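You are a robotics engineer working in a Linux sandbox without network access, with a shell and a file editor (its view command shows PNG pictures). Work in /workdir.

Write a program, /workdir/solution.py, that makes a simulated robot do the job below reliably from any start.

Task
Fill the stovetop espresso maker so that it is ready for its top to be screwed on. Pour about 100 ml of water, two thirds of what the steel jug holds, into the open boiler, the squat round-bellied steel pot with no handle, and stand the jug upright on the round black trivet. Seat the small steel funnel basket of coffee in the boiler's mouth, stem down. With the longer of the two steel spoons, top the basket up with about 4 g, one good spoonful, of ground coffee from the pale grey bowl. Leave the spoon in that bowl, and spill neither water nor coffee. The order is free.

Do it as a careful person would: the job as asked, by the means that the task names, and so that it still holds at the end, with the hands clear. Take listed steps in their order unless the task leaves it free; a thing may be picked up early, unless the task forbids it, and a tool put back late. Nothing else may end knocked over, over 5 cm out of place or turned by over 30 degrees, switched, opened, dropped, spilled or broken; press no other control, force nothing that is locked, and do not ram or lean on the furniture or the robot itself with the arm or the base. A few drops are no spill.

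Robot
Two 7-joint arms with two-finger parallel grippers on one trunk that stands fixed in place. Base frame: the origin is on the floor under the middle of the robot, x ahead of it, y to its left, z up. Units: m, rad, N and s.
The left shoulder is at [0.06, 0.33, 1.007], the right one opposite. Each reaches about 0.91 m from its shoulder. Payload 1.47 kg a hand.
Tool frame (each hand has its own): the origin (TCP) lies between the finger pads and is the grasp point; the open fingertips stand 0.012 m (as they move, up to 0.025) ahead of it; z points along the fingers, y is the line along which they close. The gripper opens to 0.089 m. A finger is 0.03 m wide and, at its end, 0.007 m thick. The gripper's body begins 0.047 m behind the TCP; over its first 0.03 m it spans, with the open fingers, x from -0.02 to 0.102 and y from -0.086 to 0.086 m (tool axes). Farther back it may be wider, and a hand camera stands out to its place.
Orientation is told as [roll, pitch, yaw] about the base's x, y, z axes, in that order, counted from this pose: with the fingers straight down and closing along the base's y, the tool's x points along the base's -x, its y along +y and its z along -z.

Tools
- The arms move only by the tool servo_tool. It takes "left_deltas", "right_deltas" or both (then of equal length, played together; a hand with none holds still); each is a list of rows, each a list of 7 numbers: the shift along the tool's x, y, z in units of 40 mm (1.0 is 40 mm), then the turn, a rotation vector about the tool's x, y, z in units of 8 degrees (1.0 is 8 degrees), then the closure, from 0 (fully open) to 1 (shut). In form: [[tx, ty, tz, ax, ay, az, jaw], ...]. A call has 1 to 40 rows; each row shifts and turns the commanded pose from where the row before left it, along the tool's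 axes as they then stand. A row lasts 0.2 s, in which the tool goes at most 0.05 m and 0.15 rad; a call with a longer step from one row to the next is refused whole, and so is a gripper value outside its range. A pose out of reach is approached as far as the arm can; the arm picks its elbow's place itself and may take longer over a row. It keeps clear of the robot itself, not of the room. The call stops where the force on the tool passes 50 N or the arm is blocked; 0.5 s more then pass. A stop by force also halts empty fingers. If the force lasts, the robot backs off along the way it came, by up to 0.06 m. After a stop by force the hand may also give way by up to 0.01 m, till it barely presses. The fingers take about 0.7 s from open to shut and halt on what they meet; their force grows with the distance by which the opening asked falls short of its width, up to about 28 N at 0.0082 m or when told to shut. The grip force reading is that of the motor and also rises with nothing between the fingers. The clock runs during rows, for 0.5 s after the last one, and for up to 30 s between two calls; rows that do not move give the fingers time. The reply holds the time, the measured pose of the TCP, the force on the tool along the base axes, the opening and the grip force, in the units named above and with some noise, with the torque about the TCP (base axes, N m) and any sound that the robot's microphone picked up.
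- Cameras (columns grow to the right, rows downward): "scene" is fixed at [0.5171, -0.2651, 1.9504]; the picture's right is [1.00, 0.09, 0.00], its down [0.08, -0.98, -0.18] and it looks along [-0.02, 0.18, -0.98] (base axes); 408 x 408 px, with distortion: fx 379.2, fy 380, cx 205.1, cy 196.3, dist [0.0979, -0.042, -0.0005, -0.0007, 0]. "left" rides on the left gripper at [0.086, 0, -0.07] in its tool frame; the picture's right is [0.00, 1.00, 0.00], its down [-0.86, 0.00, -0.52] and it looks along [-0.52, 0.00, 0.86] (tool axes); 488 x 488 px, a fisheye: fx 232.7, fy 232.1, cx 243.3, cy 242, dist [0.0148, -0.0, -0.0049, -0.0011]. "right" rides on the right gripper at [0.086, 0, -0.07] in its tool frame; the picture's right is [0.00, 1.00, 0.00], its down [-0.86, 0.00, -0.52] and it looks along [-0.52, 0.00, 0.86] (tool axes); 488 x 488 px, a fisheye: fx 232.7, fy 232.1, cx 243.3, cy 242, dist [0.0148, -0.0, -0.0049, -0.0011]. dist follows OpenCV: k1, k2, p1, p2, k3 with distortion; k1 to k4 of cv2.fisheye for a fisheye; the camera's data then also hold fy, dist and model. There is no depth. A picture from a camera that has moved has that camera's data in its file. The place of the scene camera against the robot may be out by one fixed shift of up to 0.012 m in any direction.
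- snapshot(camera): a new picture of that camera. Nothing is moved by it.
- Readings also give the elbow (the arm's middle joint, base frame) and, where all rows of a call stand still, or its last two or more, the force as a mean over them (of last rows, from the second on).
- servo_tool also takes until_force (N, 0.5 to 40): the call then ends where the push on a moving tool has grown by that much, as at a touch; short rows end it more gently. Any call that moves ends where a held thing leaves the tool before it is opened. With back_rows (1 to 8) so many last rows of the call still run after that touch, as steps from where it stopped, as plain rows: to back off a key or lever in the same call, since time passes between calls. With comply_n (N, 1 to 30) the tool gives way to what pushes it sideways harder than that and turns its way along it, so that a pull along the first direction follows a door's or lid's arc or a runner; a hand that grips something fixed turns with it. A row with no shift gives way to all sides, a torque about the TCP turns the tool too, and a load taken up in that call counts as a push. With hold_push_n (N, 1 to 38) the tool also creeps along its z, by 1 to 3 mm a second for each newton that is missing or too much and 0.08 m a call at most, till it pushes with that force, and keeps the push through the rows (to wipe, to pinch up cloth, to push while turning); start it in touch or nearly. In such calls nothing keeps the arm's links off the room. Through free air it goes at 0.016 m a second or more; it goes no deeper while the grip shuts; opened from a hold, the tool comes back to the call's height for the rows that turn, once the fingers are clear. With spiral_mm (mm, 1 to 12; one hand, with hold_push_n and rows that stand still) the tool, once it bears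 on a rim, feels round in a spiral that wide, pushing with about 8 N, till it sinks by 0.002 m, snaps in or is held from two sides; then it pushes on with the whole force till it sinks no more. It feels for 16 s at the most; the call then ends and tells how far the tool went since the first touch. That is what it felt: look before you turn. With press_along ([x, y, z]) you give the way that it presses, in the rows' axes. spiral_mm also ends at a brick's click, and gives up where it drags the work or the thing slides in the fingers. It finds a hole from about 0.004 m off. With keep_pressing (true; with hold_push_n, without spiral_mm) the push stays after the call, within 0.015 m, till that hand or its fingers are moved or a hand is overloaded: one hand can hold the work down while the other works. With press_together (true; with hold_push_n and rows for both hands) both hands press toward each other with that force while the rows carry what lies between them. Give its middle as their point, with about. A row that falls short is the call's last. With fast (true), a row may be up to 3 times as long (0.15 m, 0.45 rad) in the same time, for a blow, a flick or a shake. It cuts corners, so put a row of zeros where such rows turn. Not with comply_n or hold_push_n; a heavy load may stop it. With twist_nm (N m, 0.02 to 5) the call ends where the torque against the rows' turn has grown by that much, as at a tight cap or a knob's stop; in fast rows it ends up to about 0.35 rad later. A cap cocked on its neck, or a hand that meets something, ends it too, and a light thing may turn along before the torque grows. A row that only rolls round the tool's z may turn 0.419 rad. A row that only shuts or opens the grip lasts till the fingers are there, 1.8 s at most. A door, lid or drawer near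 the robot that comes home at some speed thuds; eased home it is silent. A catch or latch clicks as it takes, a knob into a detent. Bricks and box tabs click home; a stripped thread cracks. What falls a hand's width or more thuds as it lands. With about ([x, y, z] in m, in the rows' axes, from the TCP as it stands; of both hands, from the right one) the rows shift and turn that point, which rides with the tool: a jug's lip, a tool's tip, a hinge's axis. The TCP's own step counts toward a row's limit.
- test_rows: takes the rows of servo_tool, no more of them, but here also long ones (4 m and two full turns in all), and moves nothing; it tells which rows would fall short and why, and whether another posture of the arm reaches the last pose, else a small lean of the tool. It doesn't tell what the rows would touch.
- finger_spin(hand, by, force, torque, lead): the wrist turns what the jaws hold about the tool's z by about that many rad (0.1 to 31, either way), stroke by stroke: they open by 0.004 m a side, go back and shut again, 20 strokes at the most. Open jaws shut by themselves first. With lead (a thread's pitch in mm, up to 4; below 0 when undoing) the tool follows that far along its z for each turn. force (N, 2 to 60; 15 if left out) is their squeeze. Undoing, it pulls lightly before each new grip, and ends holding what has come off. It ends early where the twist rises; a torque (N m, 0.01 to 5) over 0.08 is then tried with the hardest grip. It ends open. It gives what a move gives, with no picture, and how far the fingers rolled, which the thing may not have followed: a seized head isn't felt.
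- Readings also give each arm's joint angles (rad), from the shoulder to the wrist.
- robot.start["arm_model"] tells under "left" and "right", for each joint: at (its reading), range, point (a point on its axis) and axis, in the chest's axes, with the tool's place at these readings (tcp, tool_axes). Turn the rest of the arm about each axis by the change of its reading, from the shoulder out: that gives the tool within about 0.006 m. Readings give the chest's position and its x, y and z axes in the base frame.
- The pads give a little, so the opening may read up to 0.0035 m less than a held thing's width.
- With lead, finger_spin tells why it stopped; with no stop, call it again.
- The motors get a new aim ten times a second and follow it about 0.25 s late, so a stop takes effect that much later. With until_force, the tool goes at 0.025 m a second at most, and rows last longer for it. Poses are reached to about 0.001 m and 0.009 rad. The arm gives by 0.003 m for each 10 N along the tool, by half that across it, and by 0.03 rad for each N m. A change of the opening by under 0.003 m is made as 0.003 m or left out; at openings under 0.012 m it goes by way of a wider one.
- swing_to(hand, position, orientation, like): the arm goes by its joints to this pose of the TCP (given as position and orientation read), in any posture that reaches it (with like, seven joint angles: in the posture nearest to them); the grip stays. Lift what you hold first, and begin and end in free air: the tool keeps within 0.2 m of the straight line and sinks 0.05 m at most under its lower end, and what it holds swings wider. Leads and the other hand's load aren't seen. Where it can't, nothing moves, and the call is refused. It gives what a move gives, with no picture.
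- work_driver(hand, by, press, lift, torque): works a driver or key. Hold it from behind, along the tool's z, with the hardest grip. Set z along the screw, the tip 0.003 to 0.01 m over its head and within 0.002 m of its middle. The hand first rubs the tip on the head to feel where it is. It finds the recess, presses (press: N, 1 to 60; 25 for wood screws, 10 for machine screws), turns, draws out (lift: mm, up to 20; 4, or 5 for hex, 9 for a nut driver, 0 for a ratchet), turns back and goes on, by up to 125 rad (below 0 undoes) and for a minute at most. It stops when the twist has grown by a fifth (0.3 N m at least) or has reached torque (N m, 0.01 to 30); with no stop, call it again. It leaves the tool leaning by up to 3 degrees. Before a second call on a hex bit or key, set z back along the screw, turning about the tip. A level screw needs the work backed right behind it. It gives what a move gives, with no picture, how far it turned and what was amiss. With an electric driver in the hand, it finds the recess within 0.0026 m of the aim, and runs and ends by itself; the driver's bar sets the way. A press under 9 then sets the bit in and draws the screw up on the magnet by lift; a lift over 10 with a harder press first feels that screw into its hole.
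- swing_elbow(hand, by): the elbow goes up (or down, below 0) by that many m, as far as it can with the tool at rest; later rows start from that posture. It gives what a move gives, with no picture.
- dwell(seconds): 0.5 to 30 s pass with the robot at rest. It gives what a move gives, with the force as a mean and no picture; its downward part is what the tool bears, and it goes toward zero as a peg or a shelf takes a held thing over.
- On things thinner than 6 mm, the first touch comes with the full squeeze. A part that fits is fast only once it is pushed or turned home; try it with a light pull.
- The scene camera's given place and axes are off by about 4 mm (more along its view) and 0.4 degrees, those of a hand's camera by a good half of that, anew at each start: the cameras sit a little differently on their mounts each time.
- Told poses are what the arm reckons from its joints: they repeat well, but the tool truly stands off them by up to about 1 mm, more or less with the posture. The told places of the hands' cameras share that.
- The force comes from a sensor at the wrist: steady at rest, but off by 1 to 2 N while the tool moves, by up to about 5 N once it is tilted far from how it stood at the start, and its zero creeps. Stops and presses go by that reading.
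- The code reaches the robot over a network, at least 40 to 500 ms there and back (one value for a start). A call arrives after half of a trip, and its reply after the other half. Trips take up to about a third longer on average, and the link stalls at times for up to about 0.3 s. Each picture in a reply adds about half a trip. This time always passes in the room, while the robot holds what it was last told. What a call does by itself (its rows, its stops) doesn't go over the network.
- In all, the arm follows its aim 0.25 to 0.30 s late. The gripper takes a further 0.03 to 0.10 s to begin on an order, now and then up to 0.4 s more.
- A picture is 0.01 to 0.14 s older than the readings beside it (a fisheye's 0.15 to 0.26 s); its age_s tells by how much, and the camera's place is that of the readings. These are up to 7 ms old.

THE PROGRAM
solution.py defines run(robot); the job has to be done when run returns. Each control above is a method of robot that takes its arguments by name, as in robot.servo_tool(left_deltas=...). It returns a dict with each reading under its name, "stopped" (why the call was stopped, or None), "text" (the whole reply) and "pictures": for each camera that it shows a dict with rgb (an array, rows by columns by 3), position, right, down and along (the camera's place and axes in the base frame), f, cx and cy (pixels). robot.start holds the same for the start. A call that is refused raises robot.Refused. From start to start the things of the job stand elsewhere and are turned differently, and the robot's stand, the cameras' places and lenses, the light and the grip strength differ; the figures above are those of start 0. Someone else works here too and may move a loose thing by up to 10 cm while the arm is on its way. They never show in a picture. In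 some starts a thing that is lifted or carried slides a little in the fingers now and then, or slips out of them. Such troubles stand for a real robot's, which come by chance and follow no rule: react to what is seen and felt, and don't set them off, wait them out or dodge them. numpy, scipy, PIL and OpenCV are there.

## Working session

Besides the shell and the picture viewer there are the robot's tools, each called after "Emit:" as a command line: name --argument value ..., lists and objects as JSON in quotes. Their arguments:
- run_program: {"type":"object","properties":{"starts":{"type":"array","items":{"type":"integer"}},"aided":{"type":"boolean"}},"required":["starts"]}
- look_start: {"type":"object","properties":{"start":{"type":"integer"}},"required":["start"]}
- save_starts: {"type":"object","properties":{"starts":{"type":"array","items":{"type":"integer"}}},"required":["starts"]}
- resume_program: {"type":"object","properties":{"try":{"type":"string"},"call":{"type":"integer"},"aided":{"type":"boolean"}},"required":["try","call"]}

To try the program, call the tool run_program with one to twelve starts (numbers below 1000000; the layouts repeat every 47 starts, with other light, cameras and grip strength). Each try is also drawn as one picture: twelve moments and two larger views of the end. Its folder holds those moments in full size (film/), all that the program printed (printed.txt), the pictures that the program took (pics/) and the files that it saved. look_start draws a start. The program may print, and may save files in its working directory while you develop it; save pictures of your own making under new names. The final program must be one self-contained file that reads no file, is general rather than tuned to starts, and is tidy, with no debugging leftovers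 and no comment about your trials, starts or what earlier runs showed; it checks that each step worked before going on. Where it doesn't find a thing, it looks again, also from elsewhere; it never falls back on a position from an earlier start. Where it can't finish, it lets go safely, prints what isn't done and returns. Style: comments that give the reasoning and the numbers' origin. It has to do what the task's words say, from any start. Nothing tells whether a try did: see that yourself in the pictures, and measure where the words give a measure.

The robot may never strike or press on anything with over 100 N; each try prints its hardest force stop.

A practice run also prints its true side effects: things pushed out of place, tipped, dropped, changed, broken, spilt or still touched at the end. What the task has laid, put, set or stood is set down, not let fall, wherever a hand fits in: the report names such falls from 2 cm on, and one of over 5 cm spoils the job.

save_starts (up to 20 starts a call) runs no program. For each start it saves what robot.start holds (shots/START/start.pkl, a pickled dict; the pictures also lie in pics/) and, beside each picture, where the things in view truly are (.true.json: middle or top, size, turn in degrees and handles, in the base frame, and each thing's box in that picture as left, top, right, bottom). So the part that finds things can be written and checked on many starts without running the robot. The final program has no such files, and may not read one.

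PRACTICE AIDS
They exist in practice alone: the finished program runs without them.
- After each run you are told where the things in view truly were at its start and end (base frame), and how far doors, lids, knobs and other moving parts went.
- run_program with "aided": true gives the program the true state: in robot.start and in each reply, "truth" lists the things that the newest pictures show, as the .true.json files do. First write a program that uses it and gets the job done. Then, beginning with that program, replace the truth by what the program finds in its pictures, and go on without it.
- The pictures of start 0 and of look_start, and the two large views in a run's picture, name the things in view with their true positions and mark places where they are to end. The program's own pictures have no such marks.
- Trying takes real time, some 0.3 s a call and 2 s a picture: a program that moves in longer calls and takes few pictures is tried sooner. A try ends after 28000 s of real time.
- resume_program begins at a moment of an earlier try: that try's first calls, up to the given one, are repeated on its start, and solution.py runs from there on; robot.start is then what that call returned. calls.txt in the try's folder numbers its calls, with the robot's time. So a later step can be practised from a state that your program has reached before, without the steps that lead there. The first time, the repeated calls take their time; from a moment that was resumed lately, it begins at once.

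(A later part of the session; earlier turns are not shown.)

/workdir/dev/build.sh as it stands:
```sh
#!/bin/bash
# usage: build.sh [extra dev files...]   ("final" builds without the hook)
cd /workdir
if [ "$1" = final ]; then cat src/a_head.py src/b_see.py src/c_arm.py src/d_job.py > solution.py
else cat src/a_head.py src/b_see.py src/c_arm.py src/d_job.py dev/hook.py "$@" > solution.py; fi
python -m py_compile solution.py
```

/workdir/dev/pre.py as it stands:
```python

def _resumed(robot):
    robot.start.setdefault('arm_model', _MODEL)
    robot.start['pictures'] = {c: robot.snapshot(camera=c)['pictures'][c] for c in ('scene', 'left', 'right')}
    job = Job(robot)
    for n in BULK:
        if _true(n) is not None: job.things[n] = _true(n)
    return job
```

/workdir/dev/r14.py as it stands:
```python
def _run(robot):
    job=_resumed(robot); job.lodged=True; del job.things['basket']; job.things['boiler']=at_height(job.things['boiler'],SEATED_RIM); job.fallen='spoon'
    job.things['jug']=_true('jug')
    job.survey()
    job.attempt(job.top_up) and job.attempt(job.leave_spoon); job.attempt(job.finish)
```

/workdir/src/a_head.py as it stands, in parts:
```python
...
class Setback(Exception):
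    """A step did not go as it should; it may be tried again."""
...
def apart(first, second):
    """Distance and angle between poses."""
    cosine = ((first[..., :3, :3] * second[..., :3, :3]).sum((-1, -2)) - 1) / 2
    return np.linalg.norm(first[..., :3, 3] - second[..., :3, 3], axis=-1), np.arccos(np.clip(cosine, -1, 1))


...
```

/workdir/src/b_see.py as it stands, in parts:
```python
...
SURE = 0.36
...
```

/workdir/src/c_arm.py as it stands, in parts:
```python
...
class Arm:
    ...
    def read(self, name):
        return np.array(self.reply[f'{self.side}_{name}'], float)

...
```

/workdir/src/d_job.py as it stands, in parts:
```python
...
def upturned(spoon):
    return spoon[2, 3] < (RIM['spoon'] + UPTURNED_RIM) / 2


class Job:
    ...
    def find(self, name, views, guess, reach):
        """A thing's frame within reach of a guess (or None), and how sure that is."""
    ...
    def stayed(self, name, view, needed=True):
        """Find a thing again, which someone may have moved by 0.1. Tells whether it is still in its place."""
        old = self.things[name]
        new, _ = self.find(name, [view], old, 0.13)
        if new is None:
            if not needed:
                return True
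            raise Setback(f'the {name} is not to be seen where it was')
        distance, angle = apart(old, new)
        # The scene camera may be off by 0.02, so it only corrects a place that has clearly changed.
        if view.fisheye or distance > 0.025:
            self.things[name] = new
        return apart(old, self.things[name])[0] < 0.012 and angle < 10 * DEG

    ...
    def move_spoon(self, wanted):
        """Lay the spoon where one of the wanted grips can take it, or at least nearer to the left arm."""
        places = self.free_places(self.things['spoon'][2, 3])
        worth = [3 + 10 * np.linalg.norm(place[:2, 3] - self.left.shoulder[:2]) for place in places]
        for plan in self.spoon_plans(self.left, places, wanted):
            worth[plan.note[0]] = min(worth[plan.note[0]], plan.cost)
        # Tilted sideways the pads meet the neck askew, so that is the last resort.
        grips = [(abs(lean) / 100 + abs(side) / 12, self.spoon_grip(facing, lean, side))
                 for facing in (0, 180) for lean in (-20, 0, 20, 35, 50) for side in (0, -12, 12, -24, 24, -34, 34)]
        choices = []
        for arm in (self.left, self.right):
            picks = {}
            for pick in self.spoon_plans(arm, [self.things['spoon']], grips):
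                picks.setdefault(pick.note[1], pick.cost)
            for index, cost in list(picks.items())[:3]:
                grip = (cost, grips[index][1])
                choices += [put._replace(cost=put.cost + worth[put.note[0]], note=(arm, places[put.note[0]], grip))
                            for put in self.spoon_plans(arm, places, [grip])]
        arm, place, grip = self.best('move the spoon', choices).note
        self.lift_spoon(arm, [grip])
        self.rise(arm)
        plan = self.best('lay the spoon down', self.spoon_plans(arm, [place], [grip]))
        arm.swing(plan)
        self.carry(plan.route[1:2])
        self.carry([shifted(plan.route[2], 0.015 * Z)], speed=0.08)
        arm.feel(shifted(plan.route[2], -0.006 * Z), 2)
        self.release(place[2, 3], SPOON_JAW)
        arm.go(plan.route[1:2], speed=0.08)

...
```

```bash
cd /workdir; python - <<'P'
def rep(a,b):
    global s
    assert s.count(a)==1,(s.count(a),a); s=s.replace(a,b)
p='src/d_job.py'; s=open(p).read()
a=s.index("        old = self.things[name]\n        new, _"); b=s.index("        # The scene camera may be off by 0.02")
s=s[:a]+'''        old = self.things[name]
        new, score = self.find(name, [view], old, 0.13)
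        distance, angle = (np.inf, 0) if new is None else apart(old, new)
        # To believe a single view that a thing is elsewhere takes more than a bare find.
        if distance > 0.025 and score < SURE + 0.06:
            if needed:
                raise Setback(f'the {name} is not to be seen where it was')
            return True
'''+s[b:]
rep("""for side in (0, -12, 12, -24, 24, -34, 34)]""","""for side in sides]""")
rep("""        # Tilted sideways the pads meet the neck askew, so that is the last resort.
""","""        # Tilted sideways the pads meet the neck askew, so that is the last resort; they would miss an upturned spoon.
        sides = (0, -12, 12) if upturned(self.things['spoon']) else (0, -12, 12, -24, 24, -34, 34)
""")
open(p,'w').write(s)
P
dev/build.sh dev/model.py dev/pre.py dev/r14.py; tail -2 runs/038_start21/calls.txt
```

```text
175 342.4 s servo_tool
176 342.8 s snapshot
```

```bash
cd /workdir; ls; ls dev; wc -l src/*.py solution.py; cat dev/build.sh; cat dev/sum.sh
```

```text
__pycache__
dev
pics
runs
shots
solution.py
src
start0
tmp
base.py
build.sh
cal.py
cam.py
d_job_v1.py
d_job_v2.py
d_job_v3.py
d_job_v4.py
data.py
e1.py
e10.py
e2.py
e3.py
e4.py
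e5.py
e6.py
e7.py
e8.py
e9.py
f1.py
fake.py
hook.py
k1.py
kin.py
lib.py
model.py
model.sh
mont.py
p1.py
p2.py
pre.py
r1.py
r10.py
r11.py
r12.py
r13.py
r14.py
r2.py
r3.py
r4.py
r5.py
r6.py
r7.py
r8.py
r9.py
rel.py
sum.sh
tab.py
v1.py
v2.py
v3.py
v4.py
   115 src/a_head.py
   250 src/b_see.py
   152 src/c_arm.py
   917 src/d_job.py
  1526 solution.py
  2960 total
#!/bin/bash
# usage: build.sh [extra dev files...]   ("final" builds without the hook)
cd /workdir
if [ "$1" = final ]; then cat src/a_head.py src/b_see.py src/c_arm.py src/d_job.py > solution.py
else cat src/a_head.py src/b_see.py src/c_arm.py src/d_job.py dev/hook.py "$@" > solution.py; fi
python -m py_compile solution.py
#!/bin/bash
# usage: sum.sh RUN [grep pattern]
for d in $(ls -d /workdir/runs/$1_* | sort -V); do echo "== $(basename $d)"; grep -E "${2:-.}" $d/out.txt | cut -c1-${3:-170}; done
```

```bash
cd /workdir; cat src/a_head.py src/b_see.py
```

```text
"""Fill a stovetop espresso maker: water, funnel basket, one spoonful of coffee.

The hand cameras find every thing by its known outline. Each move is chosen from
several candidates, tried first on a model of the arm. Units: m, rad, N, s.
"""
from collections import namedtuple

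import cv2
import numpy as np
from scipy.ndimage import map_coordinates
from scipy.optimize import least_squares
from scipy.spatial.transform import Rotation

DEG = np.pi / 180
X, Y, Z = np.eye(3)

# Heights above the floor and sizes of the things, measured on this kitchen.
COUNTER = 0.910
HOB = 0.912
# A thing's frame lies in the middle of its rim. The jug's x points to its handle; the
# spoon's rim is the edge of its head, and its x points to the tip.
RIM = {'bowl': 0.972, 'basket': 0.972, 'trivet': 0.928, 'jug': 1.020, 'boiler': 0.979, 'spoon': 0.926}
HEADED = ('jug', 'spoon', 'upturned spoon')     # the others are round
UPTURNED_RIM = 0.913        # of a spoon that has fallen on its face
JUG_HEIGHT = RIM['jug'] - COUNTER
SEATED_RIM = 0.981          # of the basket, when its flange lies on the boiler

# Each thing as upright cylinders to keep clear of: offset along its x, radius, top over its rim.
BULK = {
    'jug': [(0, 0.046, 0), (0.062, 0.022, -0.01)],
    'boiler': [(0, 0.036, 0.002), (0, 0.052, -0.024)],
    'basket': [(0, 0.035, 0)],
    'bowl': [(0, 0.066, 0)],
    'trivet': [(0, 0.096, 0)],
    'spoon': [(offset, 0.025, 0.004) for offset in (0, -0.045, -0.09, -0.135)],
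}


class Setback(Exception):
    """A step did not go as it should; it may be tried again."""


# ---------------------------------------------------------------- poses (4 x 4)

def turn(axis, angle):
    return Rotation.from_rotvec(axis * angle).as_matrix()


def heading(bearing):
    return np.array([np.cos(bearing), np.sin(bearing), 0])


def bearing_of(vector):
    return np.arctan2(vector[1], vector[0])


def wrap(angle):
    return (angle + np.pi) % (2 * np.pi) - np.pi


def pose(position, axes=np.eye(3)):
    result = np.eye(4)
    result[:3, :3], result[:3, 3] = axes, position
    return result


def shifted(frame, shift):
    return pose(frame[:3, 3] + shift, frame[:3, :3])


def tilt_of(frame):
    return np.arccos(np.clip(frame[2, 2], -1, 1))


def at_height(frame, height):
    return shifted(frame, Z * (height - frame[2, 3]))


def hand(bearing, lean=0.0, side=0.0):
    """Axes of a hand that points down, with its camera on the side of `bearing`.

    `lean` swings the fingertips toward that bearing, `side` to the left of it.
    """
    return turn(Z, bearing) @ turn(X, side) @ turn(Y, -lean) @ np.diag([1.0, -1.0, -1.0])


def levelled(axes):
    """The nearest axes with which the fingers point along the horizontal."""
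    return turn(np.cross(Z, heading(bearing_of(axes[:, 2]))), np.arcsin(axes[2, 2])) @ axes


def blend(first, second, share):
    """The poses `share` of the way between two stacks of poses."""
    between = Rotation.from_matrix(first[..., :3, :3].swapaxes(-1, -2) @ second[..., :3, :3])
    result = first + (second - first) * share
    result[..., :3, :3] = first[..., :3, :3] @ Rotation.from_rotvec(between.as_rotvec() * share).as_matrix()
    return result


def apart(first, second):
    """Distance and angle between poses."""
    cosine = ((first[..., :3, :3] * second[..., :3, :3]).sum((-1, -2)) - 1) / 2
    return np.linalg.norm(first[..., :3, 3] - second[..., :3, 3], axis=-1), np.arccos(np.clip(cosine, -1, 1))


def ways(start, end):
    """Two routes from pose to pose, turning about the vertical either way round.

    The last joint cannot make a full turn, so often only one of them works.
    """
    angle = wrap(bearing_of(end[:3, 1]) - bearing_of(start[:3, 1]))
    untwisted = pose(end[:3, 3], turn(Z, -angle) @ end[:3, :3])
    steps = [(share, blend(start, untwisted, share)) for share in (0.25, 0.5, 0.75, 1.0)]
    return [[pose(step[:3, 3], turn(Z, whole * share) @ step[:3, :3]) for share, step in steps]
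            for whole in (angle, angle - np.copysign(2 * np.pi, angle))]


# ---------------------------------------------------------------- seeing

def ring(radius):
    return radius * np.array([heading(angle) for angle in np.linspace(0, 2 * np.pi, 49)])


def mirrored(line):
    return [line, line * (1, -1, 1)]


def dense(line, count):
    """A line through these points (x, y, z in mm), evenly divided."""
    line = np.array(line) / 1000
    length = np.r_[0, np.cumsum(np.linalg.norm(np.diff(line, axis=0), axis=1))]
    return np.stack([np.interp(np.linspace(0, length[-1], count), length, axis) for axis in line.T], 1)


def teardrop():
    """The jug's rim: a circle drawn out into the spout, opposite the handle."""
    angles = np.linspace(-180, 180, 61)
    radii = 0.0341 + 0.0085 * np.exp(-(angles / 19) ** 2)
    return -radii[:, None] * np.array([heading(angle * DEG) for angle in angles])


# Edges that show from any side, in each thing's own frame: first those in the plane of its rim, then the rest.
OUTLINE = {
    'jug': ([teardrop()],
            mirrored(dense([(x, 7.7, z) for x, z in ((41, -15), (52, -12.6), (63.5, -15), (73, -22.5), (78, -33), (79, -45))], 11))),
    'boiler': ([ring(0.0333)], []),
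    'basket': ([ring(0.0291)], []),
    'bowl': ([ring(0.064)], []),
    'trivet': ([ring(0.090)], []),
    'spoon': (mirrored(dense([(29, 0, 0), (29, 6, 0), (25, 10, 0), (18, 14.5, 0), (8, 18.5, 0), (-2, 19.7, 0), (-10, 18.5, 0),
                              (-20, 14, 0), (-25, 10, 0), (-31, 3.5, 0)], 21)),
              mirrored(dense([(-34, 3, 3), (-42, 3, 4), (-65, 3.6, 0.5), (-95, 5, -5), (-135, 6.2, -11.5), (-157, 6, -12.5)], 19))),
}
# On its face, the spoon rests on its tip and the arch of its neck, which lifts the handle by 3 degrees.
OUTLINE['upturned spoon'] = tuple([line * (1, 1, -1) @ turn(Y, 3 * DEG).T for line in lines] for lines in OUTLINE['spoon'])
# The agreement that counts as a find. Speckles and other things' edges reach about 0.3.
SURE = 0.36


def edge_field(rgb, blur):
    """For each pixel, how clearly an edge runs through it and which way: cosine and sine of twice its angle.

    Polished steel may be lighter or darker than what lies behind it, so the sense of an edge is
    left out, and its strength is taken against its surroundings.
    """
    image = cv2.GaussianBlur(rgb.astype(np.float32), (0, 0), 0.6 * blur)
    across, down = cv2.Scharr(image, -1, 1, 0) / 32, cv2.Scharr(image, -1, 0, 1) / 32
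    parts = np.stack([down ** 2 - across ** 2, -2 * across * down, across ** 2 + down ** 2], -1).mean(2)
    parts = cv2.GaussianBlur(parts, (0, 0), 0.8 * blur)
    # A slope of one grey level per blur is grain.
    floor = cv2.GaussianBlur(parts[..., 2], (0, 0), 3 * blur) + blur ** -2
    return parts[..., :2] / (parts[..., 2] + floor)[..., None]


class View:
    """A camera's picture, with its place corrected by the measured `mount` error."""

    def __init__(self, picture, mount=None):
        mount = np.zeros(6) if mount is None else mount
        self.picture = picture
        self.rgb = np.ascontiguousarray(picture['rgb'])
        axes = Rotation.from_matrix([picture['right'], picture['down'], picture['along']]).as_matrix()
        self.position = np.array(picture['position']) + mount[:3] @ axes
        self.axes = Rotation.from_rotvec(mount[3:]).as_matrix() @ axes
        self.focal = np.array([picture['f'], picture['fy']])
        self.centre = np.array([picture['cx'], picture['cy']])
        self.fisheye = len(picture['dist']) == 4
        self.lens = np.r_[np.array(picture['dist'])[3::-1] if self.fisheye else picture['dist'][1::-1], 1]
        self.fields = {}

    def pixels(self, points):
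        """Where points appear in the picture."""
        seen = (points - self.position) @ self.axes.T
        across = np.hypot(seen[..., 0], seen[..., 1]) + 1e-9
        out = np.arctan2(across, seen[..., 2]) if self.fisheye else across / seen[..., 2]
        return seen[..., :2] * (out * np.polyval(self.lens, out ** 2) / across)[..., None] * self.focal + self.centre

    def shows(self, pixels):
        """Whether pixels lie in the picture and, for a hand's camera, in its round image and above the palm."""
        inside = (np.minimum(pixels, len(self.rgb) - 1 - pixels) > 2).all(-1)
        if self.fisheye:
            off = (pixels - self.centre) / self.focal
            inside &= (np.hypot(off[..., 0], off[..., 1]) < 1.12) & (off[..., 1] < 0.6)
        return inside

    def sample(self, points):
        """The colours at a grid of points."""
        return cv2.remap(self.rgb, self.pixels(points).astype(np.float32), None, cv2.INTER_CUBIC)

    def fineness(self, point):
        """Pixels to the metre at a point."""
        return self.focal[0] / np.linalg.norm(point - self.position, axis=-1)

    def support(self, frames, lines, blur):
        """For each pose of an outline: how far the edges agree with it, and how much of it is in view."""
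        level = max(0, round(2 * np.log2(blur * self.fineness(frames[0, :3, 3]))))
        if level not in self.fields:
            self.fields[level] = edge_field(self.rgb, 2 ** (level / 2))
        drawn = [self.pixels(line @ frames[:, :3, :3].swapaxes(1, 2) + frames[:, None, :3, 3]) for line in lines]
        middles = np.concatenate([line[:, 1:] + line[:, :-1] for line in drawn], 1) / 2
        steps = np.concatenate([np.diff(line, axis=1) for line in drawn], 1) @ (1, 1j)
        field = map_coordinates(self.fields[level] @ (1, -1j), (middles[..., 1], middles[..., 0]), order=1)
        shown = self.shows(middles)
        return ((field * steps ** 2).real / np.abs(steps) ** 2 * shown).mean(1), shown.mean(1)

    def colours(self, frame, radius):
        """The colours on a circle in a frame's x-y plane, as far as it is in view."""
        points = ring(radius) @ frame[:3, :3].T + frame[:3, 3]
        return self.sample(points[None])[0, self.shows(self.pixels(points))].astype(float)


def sheet(frame, reach, step):
    """A square grid of points in a frame's x-y plane; columns go along x, rows along y."""
    ticks = np.arange(-round(reach / step), round(reach / step) + 1) * step
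    return frame[:3, 3] + ticks[None, :, None] * frame[:3, 0] + ticks[:, None, None] * frame[:3, 1]


def is_coffee(colours):
    """Ground coffee is the only thing here with half as much red again as green, in any light."""
    return (colours[..., 0] > 1.3 * colours[..., 1] + 3) & (colours[..., 0] > 1.6 * colours[..., 2])


def agreement(views, name, frames, blur):
    """How well each pose of a thing fits the views: 0 for chance, about 0.5 for a clear outline."""
    total = weight = 0
    for view in views:
        support, shown = view.support(frames, sum(OUTLINE[name], []), blur)
        worth = view.fineness(frames[0, :3, 3])
        total, weight = total + worth * support, weight + worth * shown
    # An outline that is mostly out of view proves little.
    return total / np.maximum(weight, 0.6 * max(view.fineness(frames[0, :3, 3]) for view in views))


def fit(views, name, guess, spread, pivot=None, count=400):
    """The pose near a guess that fits the views best, and its agreement.

    `spread` tells how far the thing may have shifted along and turned about the axes of `pivot`.
    A cloud of poses is drawn, and drawn again round its best, on ever sharper edges.
    """
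    pivot = guess if pivot is None else pivot
    spread, chance = np.array(spread), np.random.default_rng(0)
    best = np.zeros((1, 6))
    for share, blur in ((1, 3), (0.4, 2), (0.2, 1.4), (0.12, 1), (0.08, 1), (0.05, 1), (0.03, 1), (0.015, 1)):
        tries = np.vstack([best, best[chance.integers(len(best), size=count)] + share * chance.normal(size=(count, 6))])
        motions = np.tile(np.eye(4), (len(tries), 1, 1))
        motions[:, :3, 3] = tries[:, :3] * spread[:3]
        motions[:, :3, :3] = Rotation.from_rotvec(tries[:, 3:] * spread[3:]).as_matrix()
        frames = pivot @ motions @ np.linalg.solve(pivot, guess)
        scores = agreement(views, name, frames, blur / 1000)
        # Where the edges leave a choice, the smaller change is the likelier.
        order = np.argsort(0.003 * (tries ** 2 * (spread > 0)).sum(1) - scores)
        best = tries[order[:12]]
    return frames[order[0]], scores[order[0]]


def candidates(views, name, middle, reach):
    """The places within reach of `middle`, at its height, whose edges look most like a thing's rim."""
    step = 0.0015
    points = sheet(pose(middle), reach + 0.05, step)
    total, weight = 0, 0
    for view in views:
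        # Near views from above count most.
        worth = view.shows(view.pixels(points)) * (view.fineness(points) / view.focal[0]) ** 3 * (view.position[2] - middle[2]) ** 2
        total, weight = total + worth * (edge_field(view.sample(points), 1.2) @ (1, 1j)), weight + worth
    field = total / (weight + 1e-6)
    scores = np.zeros(field.shape)
    for bearing in range(0, 360, 10) if name in HEADED else [0]:
        stamp = np.zeros((131, 131), complex)
        for line in OUTLINE[name][0]:
            line = dense(line * 1000, 200) @ turn(Z, bearing * DEG).T @ (1, 1j, 0) / step
            cells = np.round(line[1:] + 65 + 65j)
            np.add.at(stamp, (cells.imag.astype(int), cells.real.astype(int)), (np.diff(line) / np.abs(np.diff(line))) ** 2)
        scores = np.maximum(scores, sum(cv2.filter2D(part(field), -1, part(stamp), borderType=cv2.BORDER_CONSTANT) for part in (np.real, np.imag)))
    peaks = (scores == cv2.dilate(scores, np.ones((9, 9)))) & (np.abs(points - middle).max(-1) <= reach)
    return points[peaks][np.argsort(-scores[peaks])]


def has_its_colours(views, name, frame):
    """Tells apart rings of like size: the basket from the boiler, the trivet from the rings on the hob."""
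    def colours(radius):
        return np.vstack([view.colours(frame, radius) for view in views] + [np.zeros((1, 3))])

    if name == 'trivet':
        return np.percentile(colours(0.105), 70) > 1.5 * np.percentile(colours(0.086), 40) + 20
    if name == 'bowl':
        return is_coffee(colours(0.035)).mean() > 0.3
    return 'spoon' in name or (is_coffee(colours(0.014)).mean() > 0.4) == (name == 'basket')


def locate(views, name, guess, reach, free):
    """A thing's pose, at the height of a guess and within reach of it, on a place that is `free` (or None), and its agreement."""
    found = [(None, SURE)]
    spread = (0.002, 0.002, 0, 0, 0, 3 * DEG * (name in HEADED))
    places = [place for place in candidates(views, name, guess[:3, 3], reach) if free(place)]
    for frame in [guess] + [pose(place) for place in places[:5]]:
        place = frame[:3, 3]
        seeing = sorted((view for view in views if view.shows(view.pixels(place))), key=lambda view: -view.fineness(place))[:4]
        if not seeing or not has_its_colours(seeing, name, frame):
            continue
        if name in HEADED and frame is not guess:
            for blur in (0.003, 0.0014):
                frames = np.array([pose(frame[:3, 3], turn(Z, bearing * DEG)) for bearing in range(0, 360, 4)])
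                frame = fit(seeing, name, frames[agreement(seeing, name, frames, blur).argmax()], spread, count=50)[0]
        fitted, score = fit(seeing, name, frame, spread, count=100)
        # A thing is seldom moved, so a fit where it last stood needs less proof.
        found.append((fitted, score + 0.08 * (frame is guess)))
    locate.scores = sorted((round(float(pair[1]), 2) for pair in found[1:]), reverse=True)
    return max(found, key=lambda pair: pair[1])


def mount_error(pictures):
    """How a hand camera really sits: the shift and turn that make its views of the counter agree."""
    views = [View(picture) for picture in pictures]
    step, reach = 0.001, 0.25
    marks = []
    for view in views:
        centre = np.r_[view.position[:2], COUNTER]
        flat = cv2.cvtColor(view.sample(sheet(pose(centre), reach, step)), cv2.COLOR_RGB2GRAY)
        spots, looks = cv2.SIFT_create(1500, contrastThreshold=0.02).detectAndCompute(flat, None)
        # OpenCV's SIFT reports its spots a quarter of a pixel too far along both axes.
        points = np.array([centre + np.r_[(np.array(spot.pt) - 0.25) * step - reach, 0] for spot in spots])
        marks.append((points, looks / np.linalg.norm(looks, axis=1, keepdims=True)))
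    pairs = []
    for i, (points, looks) in enumerate(marks):
        for j, (others, other_looks) in enumerate(marks[:i]):
            likeness = looks @ other_looks.T * (np.linalg.norm(points[:, None] - others, axis=2) < 0.02)
            best = likeness.argmax(1)
            sure = (likeness.max(1) > 0.94) & (likeness.argmax(0)[best] == np.arange(len(best)))
            pairs.append([(k, (spots - views[k].position) @ views[k].axes.T)
                          for k, spots in ((i, points[sure]), (j, others[best[sure]]))])

    def misses(mount):
        def landing(index, rays):
            view = View(pictures[index], mount)
            rays = rays @ view.axes
            return view.position[:2] + rays[:, :2] * (COUNTER - view.position[2]) / rays[:, 2:]
        return np.concatenate([(landing(*first) - landing(*second)).ravel() for first, second in pairs])

    def costs(mount):
        # Misses count less beyond 0.5 mm (speckles off the counter's plane, wrong pairs);
        # the error itself is expected to be some 2 mm and 4 mrad.
        miss = misses(mount) / 0.0005
        return np.r_[miss / (1 + miss ** 2) ** 0.25, mount[:3] / 0.002, mount[3:] / 0.004]

    return least_squares(costs, np.zeros(6), x_scale=1e-3).x
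```

```bash
cd /workdir; cat src/c_arm.py; sed -n 1,330p src/d_job.py
```

```text
# ---------------------------------------------------------------- the arms

class Arm:
    """One arm: its newest readings, a model of its joints, and smooth moves."""

    def __init__(self, robot, side):
        self.robot, self.side, self.reply = robot, side, robot.start
        self.outward = 1 if side == 'left' else -1
        self.jaw = 0.0
        self.mount = None   # how its camera is off, once measured
        model = robot.start['arm_model'][side]
        chest, axes = np.array(robot.start['chest position']), np.array(robot.start['chest axes'])
        self.rest = np.array(model['at'])
        self.low, self.high = np.array(model['range']).T
        self.points = chest + np.array(model['point']) @ axes
        self.axes = np.array(model['axis']) @ axes
        self.axes /= np.linalg.norm(self.axes, axis=1, keepdims=True)
        self.crosses = [np.cross(np.eye(3), axis) for axis in self.axes]
        self.tool = pose(chest + np.array(model['tcp']) @ axes,
                         Rotation.from_matrix((np.array(model['tool_axes']) @ axes).T).as_matrix())
        self.shoulder = self.points[0]

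    def read(self, name):
        return np.array(self.reply[f'{self.side}_{name}'], float)

    @property
    def now(self):
        axes = Rotation.from_euler('xyz', self.read('orientation')).as_matrix() @ hand(np.pi)
        return pose(self.read('position'), axes)

    @property
    def gap(self):
        return float(self.read('finger_gap'))

    def away(self, point):
        """The bearing from the shoulder to a point."""
        return bearing_of(point[:2] - self.shoulder[:2])

    # ---- the model; all of it takes stacks of joint angles

    def chain(self, angles):
        """The tool's pose, and each joint's place and axis."""
        count = len(angles)
        spin, shift = np.tile(np.eye(3), (count, 1, 1)), np.zeros((count, 3))
        points, axes = np.empty((2, count, 7, 3))
        for i, cross in enumerate(self.crosses):
            change = (angles[:, i] - self.rest[i])[:, None, None]
            points[:, i], axes[:, i] = spin @ self.points[i] + shift, spin @ self.axes[i]
            spin = spin @ (np.eye(3) + np.sin(change) * cross + (1 - np.cos(change)) * (cross @ cross))
            shift = points[:, i] - spin @ self.points[i]
        moved = np.tile(np.eye(4), (count, 1, 1))
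        moved[:, :3, :3], moved[:, :3, 3] = spin, shift
        return moved @ self.tool, points, axes

    def follow(self, angles, goals, rounds):
        """Go to the goals with the least motion of the joints, as the robot's servo does."""
        for _ in range(rounds):
            tools, points, axes = self.chain(angles)
            twist = Rotation.from_matrix(goals[:, :3, :3] @ tools[:, :3, :3].swapaxes(1, 2)).as_rotvec()
            error = np.hstack([goals[:, :3, 3] - tools[:, :3, 3], twist])
            rates = np.concatenate([np.cross(axes, tools[:, None, :3, 3] - points), axes], 2)
            step = (rates @ np.linalg.solve(rates.swapaxes(1, 2) @ rates + 1e-4 * np.eye(6), error[..., None]))[..., 0]
            angles = angles + step / np.maximum(1, np.abs(step).max(1, keepdims=True) / 0.5)
        return angles

    def postures(self, goals):
        """Five postures for each goal, with the elbow up and more or less to one side."""
        sense = np.sign(self.axes[0, 2])
        seeds = [[sense * self.away(goal[:3, 3]) - swivel, 0.4, swivel, 1.4, 0, 1.3,
                  -sense * wrap(bearing_of(goal[:3, 1]) + np.pi / 2 - self.away(goal[:3, 3]))]
                 for goal in goals for swivel in (0, -0.5, 0.5, -1.1, 1.1)]
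        return wrap(self.follow(np.array(seeds), np.repeat(goals, 5, 0), 14))

    def balls(self, angles, gap, load=()):
        """The hand, its load and the forearm as spheres (x, y, z, radius), fingertips first."""
        tools, points, _ = self.chain(angles)
        fingers = [(0, side * y, z, radius) for y, z, radius in (
            (gap / 2 + 0.004, 0.005, 0.016), (gap / 2 + 0.016, -0.025, 0.02),
            (gap / 4 + 0.043, -0.06, 0.021), (0.025, -0.068, 0.022)) for side in (1, -1)]
        body = [(0, 0, -0.112, 0.058), (0, 0, -0.19, 0.05), (0.086, 0, -0.082, 0.027)]
        held = np.array(fingers + body + list(load))
        links = [points[:, 3] + (points[:, 4] - points[:, 3]) * share for share in (0, 0.35, 0.7, 1)]
        centres = np.concatenate([held[:, :3] @ tools[:, :3, :3].swapaxes(1, 2) + tools[:, None, :3, 3],
                                  np.stack(links, 1)], 1)
        radii = np.tile(np.r_[held[:, 3], [0.07] * 4], (len(angles), 1))
        return np.concatenate([centres, radii[..., None]], 2)

    # ---- real moves

    def move(self, route, speed=0.2, spin=0.6, jaw=None, **stops):
        """Go through these poses, easing in and out. Tells whether the move was stopped."""
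        self.jaw = self.jaw if jaw is None else jaw
        route = np.array([self.now, *route])
        distance, angle = apart(route[:-1], route[1:])
        clock = np.r_[0, np.cumsum(np.maximum(distance / speed, angle / spin) + 1e-6)]
        # A row lasts 0.2 s; the first and last two are shorter steps.
        count = int(np.ceil(clock[-1] / 0.2)) + (2 if clock[-1] > 0.2 else 0)
        pace = np.minimum(np.minimum(np.arange(1, count + 1), np.arange(count, 0, -1)), 3)
        rows, before = [], route[0]
        for place in np.interp(np.cumsum(pace) / pace.sum() * clock[-1], clock, np.arange(len(route))):
            leg = min(int(place), len(route) - 2)
            after = blend(route[leg], route[leg + 1], place - leg)
            step = np.linalg.solve(before, after)
            rows.append([*step[:3, 3] / 0.04, *Rotation.from_matrix(step[:3, :3]).as_rotvec() / (8 * DEG), self.jaw])
            before = after
        for batch in np.array_split(np.array(rows), int(np.ceil(count / 40))):
            self.reply = self.robot.servo_tool(**{f'{self.side}_deltas': batch.tolist()}, **stops)
            if self.reply['stopped']:
                return True
        return False

    def go(self, route, **pace):
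        """A move through free air, which has to arrive."""
        if self.move(route, **pace):
            raise Setback(f'the {self.side} hand was stopped: {self.reply["stopped"]}')
        distance, angle = apart(self.now, route[-1])
        if distance > 0.008 or angle > 0.05:
            raise Setback(f'the {self.side} hand fell short')

    def feel(self, goal, force, speed=0.012):
        """Creep toward a goal till the push has grown by `force`. Tells whether it touched."""
        return self.move([goal], speed=speed, until_force=force)

    def grip(self, jaw):
        self.jaw = jaw
        self.reply = self.robot.servo_tool(**{f'{self.side}_deltas': [[0] * 6 + [jaw]]})

    def slide(self, goal):
        """Creep to a goal past things close by. Tells whether it got there; one stop may be a mere jolt."""
        for _ in range(2):
            if not self.feel(goal, 2.5, speed=0.025) or apart(self.now, goal)[0] < 0.004:
                return True
        return False

    def swing(self, plan):
        """Go by the joints to the start of a plan's route."""
        goal, angles = plan.route[0], plan.angles[0]
        orientation = Rotation.from_matrix(goal[:3, :3] @ hand(np.pi).T).as_euler('xyz')
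        try:
            self.reply = self.robot.swing_to(hand=self.side, position=goal[:3, 3].tolist(),
                                             orientation=orientation.tolist(), like=angles.tolist())
        except self.robot.Refused as refusal:
            raise Setback(f'the {self.side} arm would not swing: {refusal}')
        if self.reply['stopped']:
            raise Setback(f'the {self.side} arm was stopped: {self.reply["stopped"]}')

    def lift_force(self, seconds=0.5):
        """The upward force on the hand at rest."""
        self.reply = self.robot.dwell(seconds=seconds)
        return self.read('mean force')[2]


# ---------------------------------------------------------------- the job

Option = namedtuple('Option', 'cost route note', defaults=[None])
Plan = namedtuple('Plan', 'cost route note angles')
# The way of a `point` of a held thing at a `target`. Each step tells how far that point is along a
# bearing from the target's middle and over its rim, and the degrees that the thing's x dips and rolls.
Path = namedtuple('Path', 'target point steps')
Step = namedtuple('Step', 'along up dip roll', defaults=[0])

OPEN_GAP = 0.089
# The opening of the shut fingers when they hold each thing.
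HELD_GAP = {'jug': (0.070, 0.087), 'basket': (0.055, 0.0682), 'spoon': (0.0045, 0.018)}
# How far each thing is apt to slide along the tool's axes and to turn about them.
SLACK = {'jug': (0.012, 0.002, 0.006, 3 * DEG, 6 * DEG, 3 * DEG),
         'basket': (0.003, 0.001, 0.003, 1 * DEG, 5 * DEG, 1 * DEG),
         'spoon': (0.002, 0.001, 0.002, 1 * DEG, 2 * DEG, 1 * DEG)}
# What is carried, as spheres (x, y, z, radius) in its own frame.
LOAD = {
    'jug': [(*(0.028 * heading(angle * DEG))[:2], -0.095, 0.016) for angle in range(0, 360, 60)]
    + [(0, 0, -0.03, 0.045), (0.06, 0, -0.045, 0.03)],
    'basket': [(0, 0, -0.005, 0.035), (0, 0, -0.048, 0.012)],
    'spoon': [(0.012, 0, 0.004, 0.018), (-0.012, 0, 0.004, 0.018), (-0.15, 0, -0.003, 0.012)],
}
# From this height up, a hand's joints may swing it about over everything on the counter.
SAFE_HEIGHT = 1.13

# Where the left hand looks over the counter from (x, y, z, bearing, lean); the right hand mirrors it.
# The views differ in place, bearing and lean, so that they also show how the camera sits.
SURVEY = [(0.42, 0.27, 1.16, -100, 10), (0.54, 0.14, 1.18, -15, 30), (0.37, 0.20, 1.13, 25, 10)]

# The jug is held from the side with one finger through its handle, whose opening spans 0.945
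# to 0.995. Should it slide, it hangs on that finger, 0.02 lower; so it is carried with the
# fingers level and its base 0.045 over the boiler. The finger under the spout needs 0.035 over
# the rim. The spout stays 0.01 short of the middle, as the water leaves it forward.
JUG_GRIP_HEIGHT = 0.969
POURING = Path('boiler', (-0.043, 0, 0), [(0.01, 0.155, 0), (0.01, 0.135, -25), (0.01, 0.11, -50),
                                          (0.01, 0.075, -50), (0.01, 0.035, -62), (0.01, 0.035, -86)])
# The first step is beside the trivet, where hand and jug leave it in view of the scene camera.
STANDING = Path('trivet', (0, 0, -JUG_HEIGHT), [(0.15, 0.095, 0), (0, 0.095, 0), (0, 0.04, 0), (0, 0, 0)])
WATER_ML = 100
JUG_ML = 150    # as 100 ml are two thirds of it
# Degrees of tilt, and the millilitres that stay in this jug at that tilt (measured).
TILTS, KEPT_ML = np.array([(62, 190), (66, 150), (70, 114), (74, 83), (78, 59), (81, 45), (83.5, 35), (86, 26)]).T
NEWTON_PER_ML = 0.00981

# The basket is held from the side with the fingers' upper edge 0.007 under its rim. Should it slip,
# its flange lands on them. This is the hand's pose in the basket's frame, turned so that the first
# step of the path leaves the boiler in view beside the basket.
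BASKET_GRIP = pose(-0.007 * Z, hand(50 * DEG, 78 * DEG)) @ pose((-0.015, 0, -0.008))
LODGING = Path('boiler', (0, 0, 0), [(-0.13, 0.085, 0), (0, 0.085, 0), (0, 0.052, 0)])
FLANGE_RADIUS = 0.034
# How far the fingertips are ahead of the TCP when they hold the flange.
FLANGE_TIPS = 0.0185

# The spoon is pinched by its neck. There it arches highest over the hob and is nearly square;
# further back it is flat and rolls over between the pads.
SPOON_GRIP_BACK = 0.060
SPOON_JAW = 0.7
# The coffee lies 0.02 under the bowl's rim. The head goes in steeply, flattens as it goes on, and rises level.
SCOOPING = Path('bowl', (0, 0, 0), [(0, 0.048, 0), (-0.012, 0.018, 40), (-0.004, -0.0135, 40), (0.011, -0.0215, 28),
                                    (0.017, -0.0115, 15), (0.016, 0.013, 0), (0.005, 0.038, 0)])
# Coffee starts to slide off the tip at about 30 degrees. The last of it needs 70, which a roll
# gives with far less reach than a steeper dip.
TIPPING = Path('boiler', (0.029, 0, 0), [(-0.04, 0.045, 0), (0.016, 0.035, 0), (0.016, 0.02, 0), (0.010, 0.008, 25),
                                         (0.006, 0.007, 45), (0.008, 0.009, 52, -30), (0.012, 0.011, 55, -75), (0.012, 0.022, 55, -75)])
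# The head on the coffee and the handle on the rim, with most of the weight inside the bowl.
LEAVING = Path('bowl', (0, 0, 0), [(0.01, 0.048, 0), (0.018, 0.013, 20), (0.018, -0.013, 14)])

# The share of the spoon's head that looks brown: 0.5 and more with a spoonful, under 0.1 when it is empty.
HEAPED = 0.3


def upturned(spoon):
    return spoon[2, 3] < (RIM['spoon'] + UPTURNED_RIM) / 2


class Job:
    def __init__(self, robot):
        self.robot = robot
        self.left, self.right = Arm(robot, 'left'), Arm(robot, 'right')
        self.things = {}            # name: frame, for what stands about
        self.holder = None          # the arm that holds something,
        self.held = None            # that thing's name,
        self.in_hand = None         # its frame in the tool's,
        self.origin = None          # and the frame in which it stood
        self.kept = JUG_ML          # millilitres left by the steepest tilt so far
        self.weighed = 0.0          # millilitres gone by weight
        self.lodged = False         # the basket lies in the boiler's mouth
        self.tipped = False         # the spoon has been tipped over the basket
        self.fallen = None          # what has last left the fingers without being set down
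        self.variety = 0.0          # how much chance adds to a plan's cost, so that a new try goes another way
        self.chance = np.random.default_rng(0)

    def other(self, arm):
        return self.left if arm is self.right else self.right

    # ---- planning

    def distances(self, balls, touching):
        """From spheres (x, y, z, radius) to each standing thing that they may not touch."""
        found = []
        for name, thing in self.things.items():
            for offset, radius, top in BULK[name] if name not in touching else []:
                aside = np.linalg.norm(balls[..., :2] - thing[:2, 3] - offset * thing[:2, 0], axis=-1) - radius
                above = balls[..., 2] - thing[2, 3] - top
                found.append(np.hypot(aside.clip(0), above.clip(0)) + np.maximum(aside, above).clip(None, 0) - balls[..., 3])
        return found

    def clearances(self, arm, balls, touching):
        """For an arm's stacks of spheres, the least distance to each obstacle."""
        centres, radii = balls[..., :3], balls[..., 3]
        # Jars and pans stand well behind the things of the job; none of them is higher than 1.15.
        back = max([0.7] + [thing[0, 3] + BULK[name][0][1] for name, thing in self.things.items()]) + 0.1
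        gaps = self.distances(balls, touching) + [np.maximum(back - centres[..., 0], centres[..., 2] - 1.15) - radii]
        # Cups stand to the left of the hob.
        gaps.append(np.max([0.5 - centres[..., 0], 0.57 - centres[..., 1], centres[..., 2] - 0.97], 0) - radii)
        # The fingers may go down to the counter, the rest may not.
        gaps.append(centres[..., 4:, 2] - radii[..., 4:] - HOB)
        other = self.other(arm)
        load = self.load(self.held, self.in_hand) if other is self.holder else []
        gaps.append(np.min([np.linalg.norm(centres - ball[:3], axis=-1) - radii - ball[3] - 0.02
                            for ball in other.balls(other.read('joint angles')[None], other.gap, load)[0]], 0))
        return np.stack([gap.min(-1) for gap in gaps], -1)

    @staticmethod
    def load(name, in_hand):
        return [(*(in_hand @ (x, y, z, 1))[:3], radius) for x, y, z, radius in LOAD[name]]

    def plans(self, arm, options, swing=False, start=None, gap=OPEN_GAP, load=(), touching=()):
        """The options that the arm can follow, best first.

        With `swing` the arm first goes by its joints to the start of a route, in a posture of
        its choice; else it sets out from where it is, or from the joint angles `start`.
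        """
        if not options:
            return []
        routes = np.array([option.route for option in options])
        start = arm.read('joint angles') if start is None else start
        if swing:
            angles = arm.postures(routes[:, 0])
            routes = np.repeat(routes, len(angles) // len(options), 0)
            trail = [start + (angles - start) * share for share in (0.2, 0.4, 0.6, 0.8, 1)]
        else:
            angles = np.tile(start, (len(options), 1))
            routes = np.concatenate([arm.chain(angles)[0][:, None], routes], 1)
            trail = []
        first, miss = max(len(trail) - 1, 0), apart(arm.chain(angles)[0], routes[:, 0])[0]
        for leg in range(routes.shape[1] - 1):
            distance, angle = apart(routes[:, leg], routes[:, leg + 1])
            count = int(max(distance.max() / 0.05, angle.max() / 0.3)) + 1
            for step in range(count):
                goals = blend(routes[:, leg], routes[:, leg + 1], (step + 1) / count)
                angles = arm.follow(angles, goals, 3)
                distance, angle = apart(arm.chain(angles)[0], goals)
                miss = np.maximum(miss, distance + 0.1 * angle)
                trail.append(angles)
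        trail = np.stack(trail, 1)
        # Margins, as shares of a comfortable one. The elbow is straight at 0.4 rad, and the
        # arm gets in its own way with the elbow or the wrist folded beyond about 2.8 rad.
        low, high = arm.low + 0.05, arm.high - 0.05
        low[3], high[3], high[5] = 0.62, 2.75, 2.6
        joints = np.minimum(trail - low, high - trail).min(1) / 0.35
        able = np.flatnonzero((miss < 0.002) & (joints.min(1) > 0))
        if not len(able):
            return []
        balls = arm.balls(trail[able].reshape(-1, 7), gap, load)
        room = self.clearances(arm, balls, touching).reshape(len(able), trail.shape[1], -1).min(1) / 0.03
        margins = np.hstack([joints[able], room])
        travel = np.abs(np.diff(trail[able], axis=1, prepend=np.tile(start, (len(able), 1, 1)))).max(2).sum(1)
        # A swivelled shoulder brings the elbow down, so that counts against a route too.
        costs = ((1 - margins).clip(0) ** 2).sum(1) + 0.05 * travel + 0.1 * np.abs(trail[able, :, 2]).max(1)
        costs += self.chance.uniform(0, self.variety, len(costs))
        found = []
        for index, cost, margin in zip(able, costs, margins.min(1)):
            option = options[index * len(options) // len(routes)]
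            if margin > 0:
                found.append(Plan(option.cost + cost, option.route, option.note, trail[index, first:]))
        return sorted(found, key=lambda plan: plan.cost)

    @staticmethod
    def best(purpose, plans):
        if not plans:
            raise Setback(f'there is no way to {purpose}')
        return min(plans, key=lambda plan: plan.cost)

    @staticmethod
    def with_sequel(plans, sequels, count=8):
        """Of the best plans, those from whose end the work can go on, with the cost of that added."""
        return [plan._replace(cost=plan.cost + sequel.cost) for plan in plans[:count] for sequel in sequels(plan)[:1]]

    @staticmethod
    def overhead(arm, frame, height=SAFE_HEIGHT):
        """A pose raised to `height`, and drawn in as far as the arm needs to reach it."""
        raised = at_height(frame, max(height, frame[2, 3]))
        # The wrist lies 0.26 behind the TCP and easily gets 0.66 from the shoulder.
        wrist = raised[:3, 3] - 0.26 * raised[:3, 2] - arm.shoulder
        excess = np.hypot(*wrist[:2]) - np.sqrt(0.66 ** 2 - wrist[2] ** 2)
        return shifted(raised, -max(excess, 0) * heading(bearing_of(wrist)))

    def poses(self, path, bearing, in_hand=None):
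        """The hand's poses for a path."""
        in_hand = self.in_hand if in_hand is None else in_hand
        found = []
        for along, up, dip, roll in (Step(*step) for step in path.steps):
            axes = turn(Z, bearing) @ turn(Y, dip * DEG) @ turn(X, roll * DEG) @ in_hand[:3, :3].T
            if path.point == POURING.point or (path is STANDING and len(found) < 2):
                axes = levelled(axes)
            place = self.things[path.target][:3, 3] + along * heading(bearing) + up * Z
            found.append(pose(place - axes @ (in_hand @ (*path.point, 1))[:3], axes))
        return found

    def deliveries(self, arm, name, in_hand, path, start=None):
        """Plans to lift a held thing, carry it to a path and go through that, from any bearing."""
        start = arm.read('joint angles') if start is None else start
        now = arm.chain(start[None])[0][0]
        facing = bearing_of((now @ in_hand)[:, 0])
        first = self.poses(path, facing, in_hand)[0]
        lifted = self.overhead(arm, pose(now[:3, 3], first[:3, :3]), first[2, 3])
        options = []
        for bearing in np.arange(0, 360, 15) * DEG:
            poses = self.poses(path, bearing, in_hand)
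            options += [Option(0, [lifted, *way, *poses[1:]], bearing) for way in ways(lifted, poses[0])]
        return self.plans(arm, options, start=start, gap=np.mean(HELD_GAP[name]), load=self.load(name, in_hand),
                          touching=[name, path.target])

    # ---- free hands

    def rise(self, arm):
        if arm.now[2, 3] < SAFE_HEIGHT - 0.01:
            arm.go([self.overhead(arm, arm.now, arm.now[2, 3] + 0.06), self.overhead(arm, arm.now)], speed=0.15)
        # Half-shut fingers would be in the camera's way.
        if arm.jaw and arm is not self.holder:
            arm.grip(0.0)

    def park(self, arm):
        """Take an empty hand out to its side, clear of the counter and of the other arm's work."""
        spot = np.array([0.30, 0.48 * arm.outward, 1.22])
        if arm is not self.holder and np.linalg.norm(arm.now[:3, 3] - spot) > 0.02:
            self.rise(arm)
            options = [Option(0, [pose(spot, hand(bearing * DEG))]) for bearing in range(0, 360, 30)]
            arm.swing(self.best('park', self.plans(arm, options, swing=True)))

    def either_arm(self, purpose, plans):
        """The arm for a piece of work and its best plan. An arm that is out over the counter already has the first try."""
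        for arm in sorted((self.left, self.right), key=lambda arm: arm.now[1, 3] * arm.outward):
            self.park(self.other(arm))
            self.rise(arm)
            found = plans(arm)
            if found:
                return arm, self.best(purpose, found)
        raise Setback(f'there is no way to {purpose}')

    # ---- looking

    def view(self, arm=None):
        """A new picture from a hand, or else from the scene camera."""
        camera = arm.side if arm else 'scene'
        return View(self.robot.snapshot(camera=camera)['pictures'][camera], arm and arm.mount)

    def tour(self, arm, shift):
        """Views of the whole counter from an empty hand. The first tour also measures how its camera sits."""
        self.park(self.other(arm))
        self.rise(arm)
        pictures = []
        for x, y, z, bearing, lean in SURVEY:
            spot = pose((x + shift, (y - shift) * arm.outward, z), hand(bearing * DEG * arm.outward, lean * DEG))
            for plan in self.plans(arm, [Option(0, [spot])], swing=True)[:1]:
                arm.swing(plan)
                pictures.append(self.view(arm).picture)
        if arm.mount is None:
            arm.mount = mount_error([self.robot.start['pictures'][arm.side]] + pictures)
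        return [View(picture, arm.mount) for picture in pictures]

    def find(self, name, views, guess, reach):
        """A thing's frame within reach of a guess (or None), and how sure that is."""
        def free(place):
            near = [other for other, thing in self.things.items() if np.linalg.norm(thing[:2, 3] - place[:2]) < 0.055]
            return 0.2 < place[0] < 0.97 and set(near) <= {name, 'trivet'}

        if name == 'boiler' and self.lodged:
            return locate(views, 'basket', guess, reach, free)
        return locate(views, 'upturned spoon' if name == 'spoon' and upturned(guess) else name, guess, reach, free)

    def survey(self):
        """Find all that is not in a hand, anywhere on the counter; what is missed is sought from other places."""
        guesses = {name: self.things.get(name, pose((0.6, 0, RIM[name]))) for name in RIM
                   if name != self.held and not (name == 'basket' and self.lodged)}
        views = []
        for shift in (0, 0.08, -0.08):
            for arm in (self.left, self.right):
                views += [self.view(arm)] if arm is self.holder else self.tour(arm, shift)
            for name, guess in list(guesses.items()):
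                heights = (RIM[name], UPTURNED_RIM) if name == self.fallen == 'spoon' else (guess[2, 3],)
                frame, _ = max((self.find(name, views, at_height(guess, height), 0.5) for height in heights), key=lambda pair: pair[1])
                if frame is not None:
                    self.things[name] = frame
                    del guesses[name]
            if not guesses:
                return
        # What has been seen before may merely be hidden now; each step takes its own close look.
        if set(guesses) - set(self.things):
            raise Setback(f'the {" and the ".join(guesses)} cannot be found')

    def stayed(self, name, view, needed=True):
        """Find a thing again, which someone may have moved by 0.1. Tells whether it is still in its place."""
        old = self.things[name]
        new, score = self.find(name, [view], old, 0.13)
        distance, angle = (np.inf, 0) if new is None else apart(old, new)
        # To believe a single view that a thing is elsewhere takes more than a bare find.
        if distance > 0.025 and score < SURE + 0.06:
            if needed:
                raise Setback(f'the {name} is not to be seen where it was')
            return True
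        # The scene camera may be off by 0.02, so it only corrects a place that has clearly changed.
        if view.fisheye or distance > 0.025:
            self.things[name] = new
        return apart(old, self.things[name])[0] < 0.012 and angle < 10 * DEG

    def approach(self, arm, name, choose, jaw=0.0):
        """Bring an empty hand close to a thing, and return the rest of its route, aimed by a last look.

        `choose` makes the plan: the pose to swing to, the pose close by, the grip.
        """
        self.park(self.other(arm))
        for _ in range(4):
            self.rise(arm)
            planned, plan = self.things[name], choose(self.things[name])
            arm.swing(plan)
```

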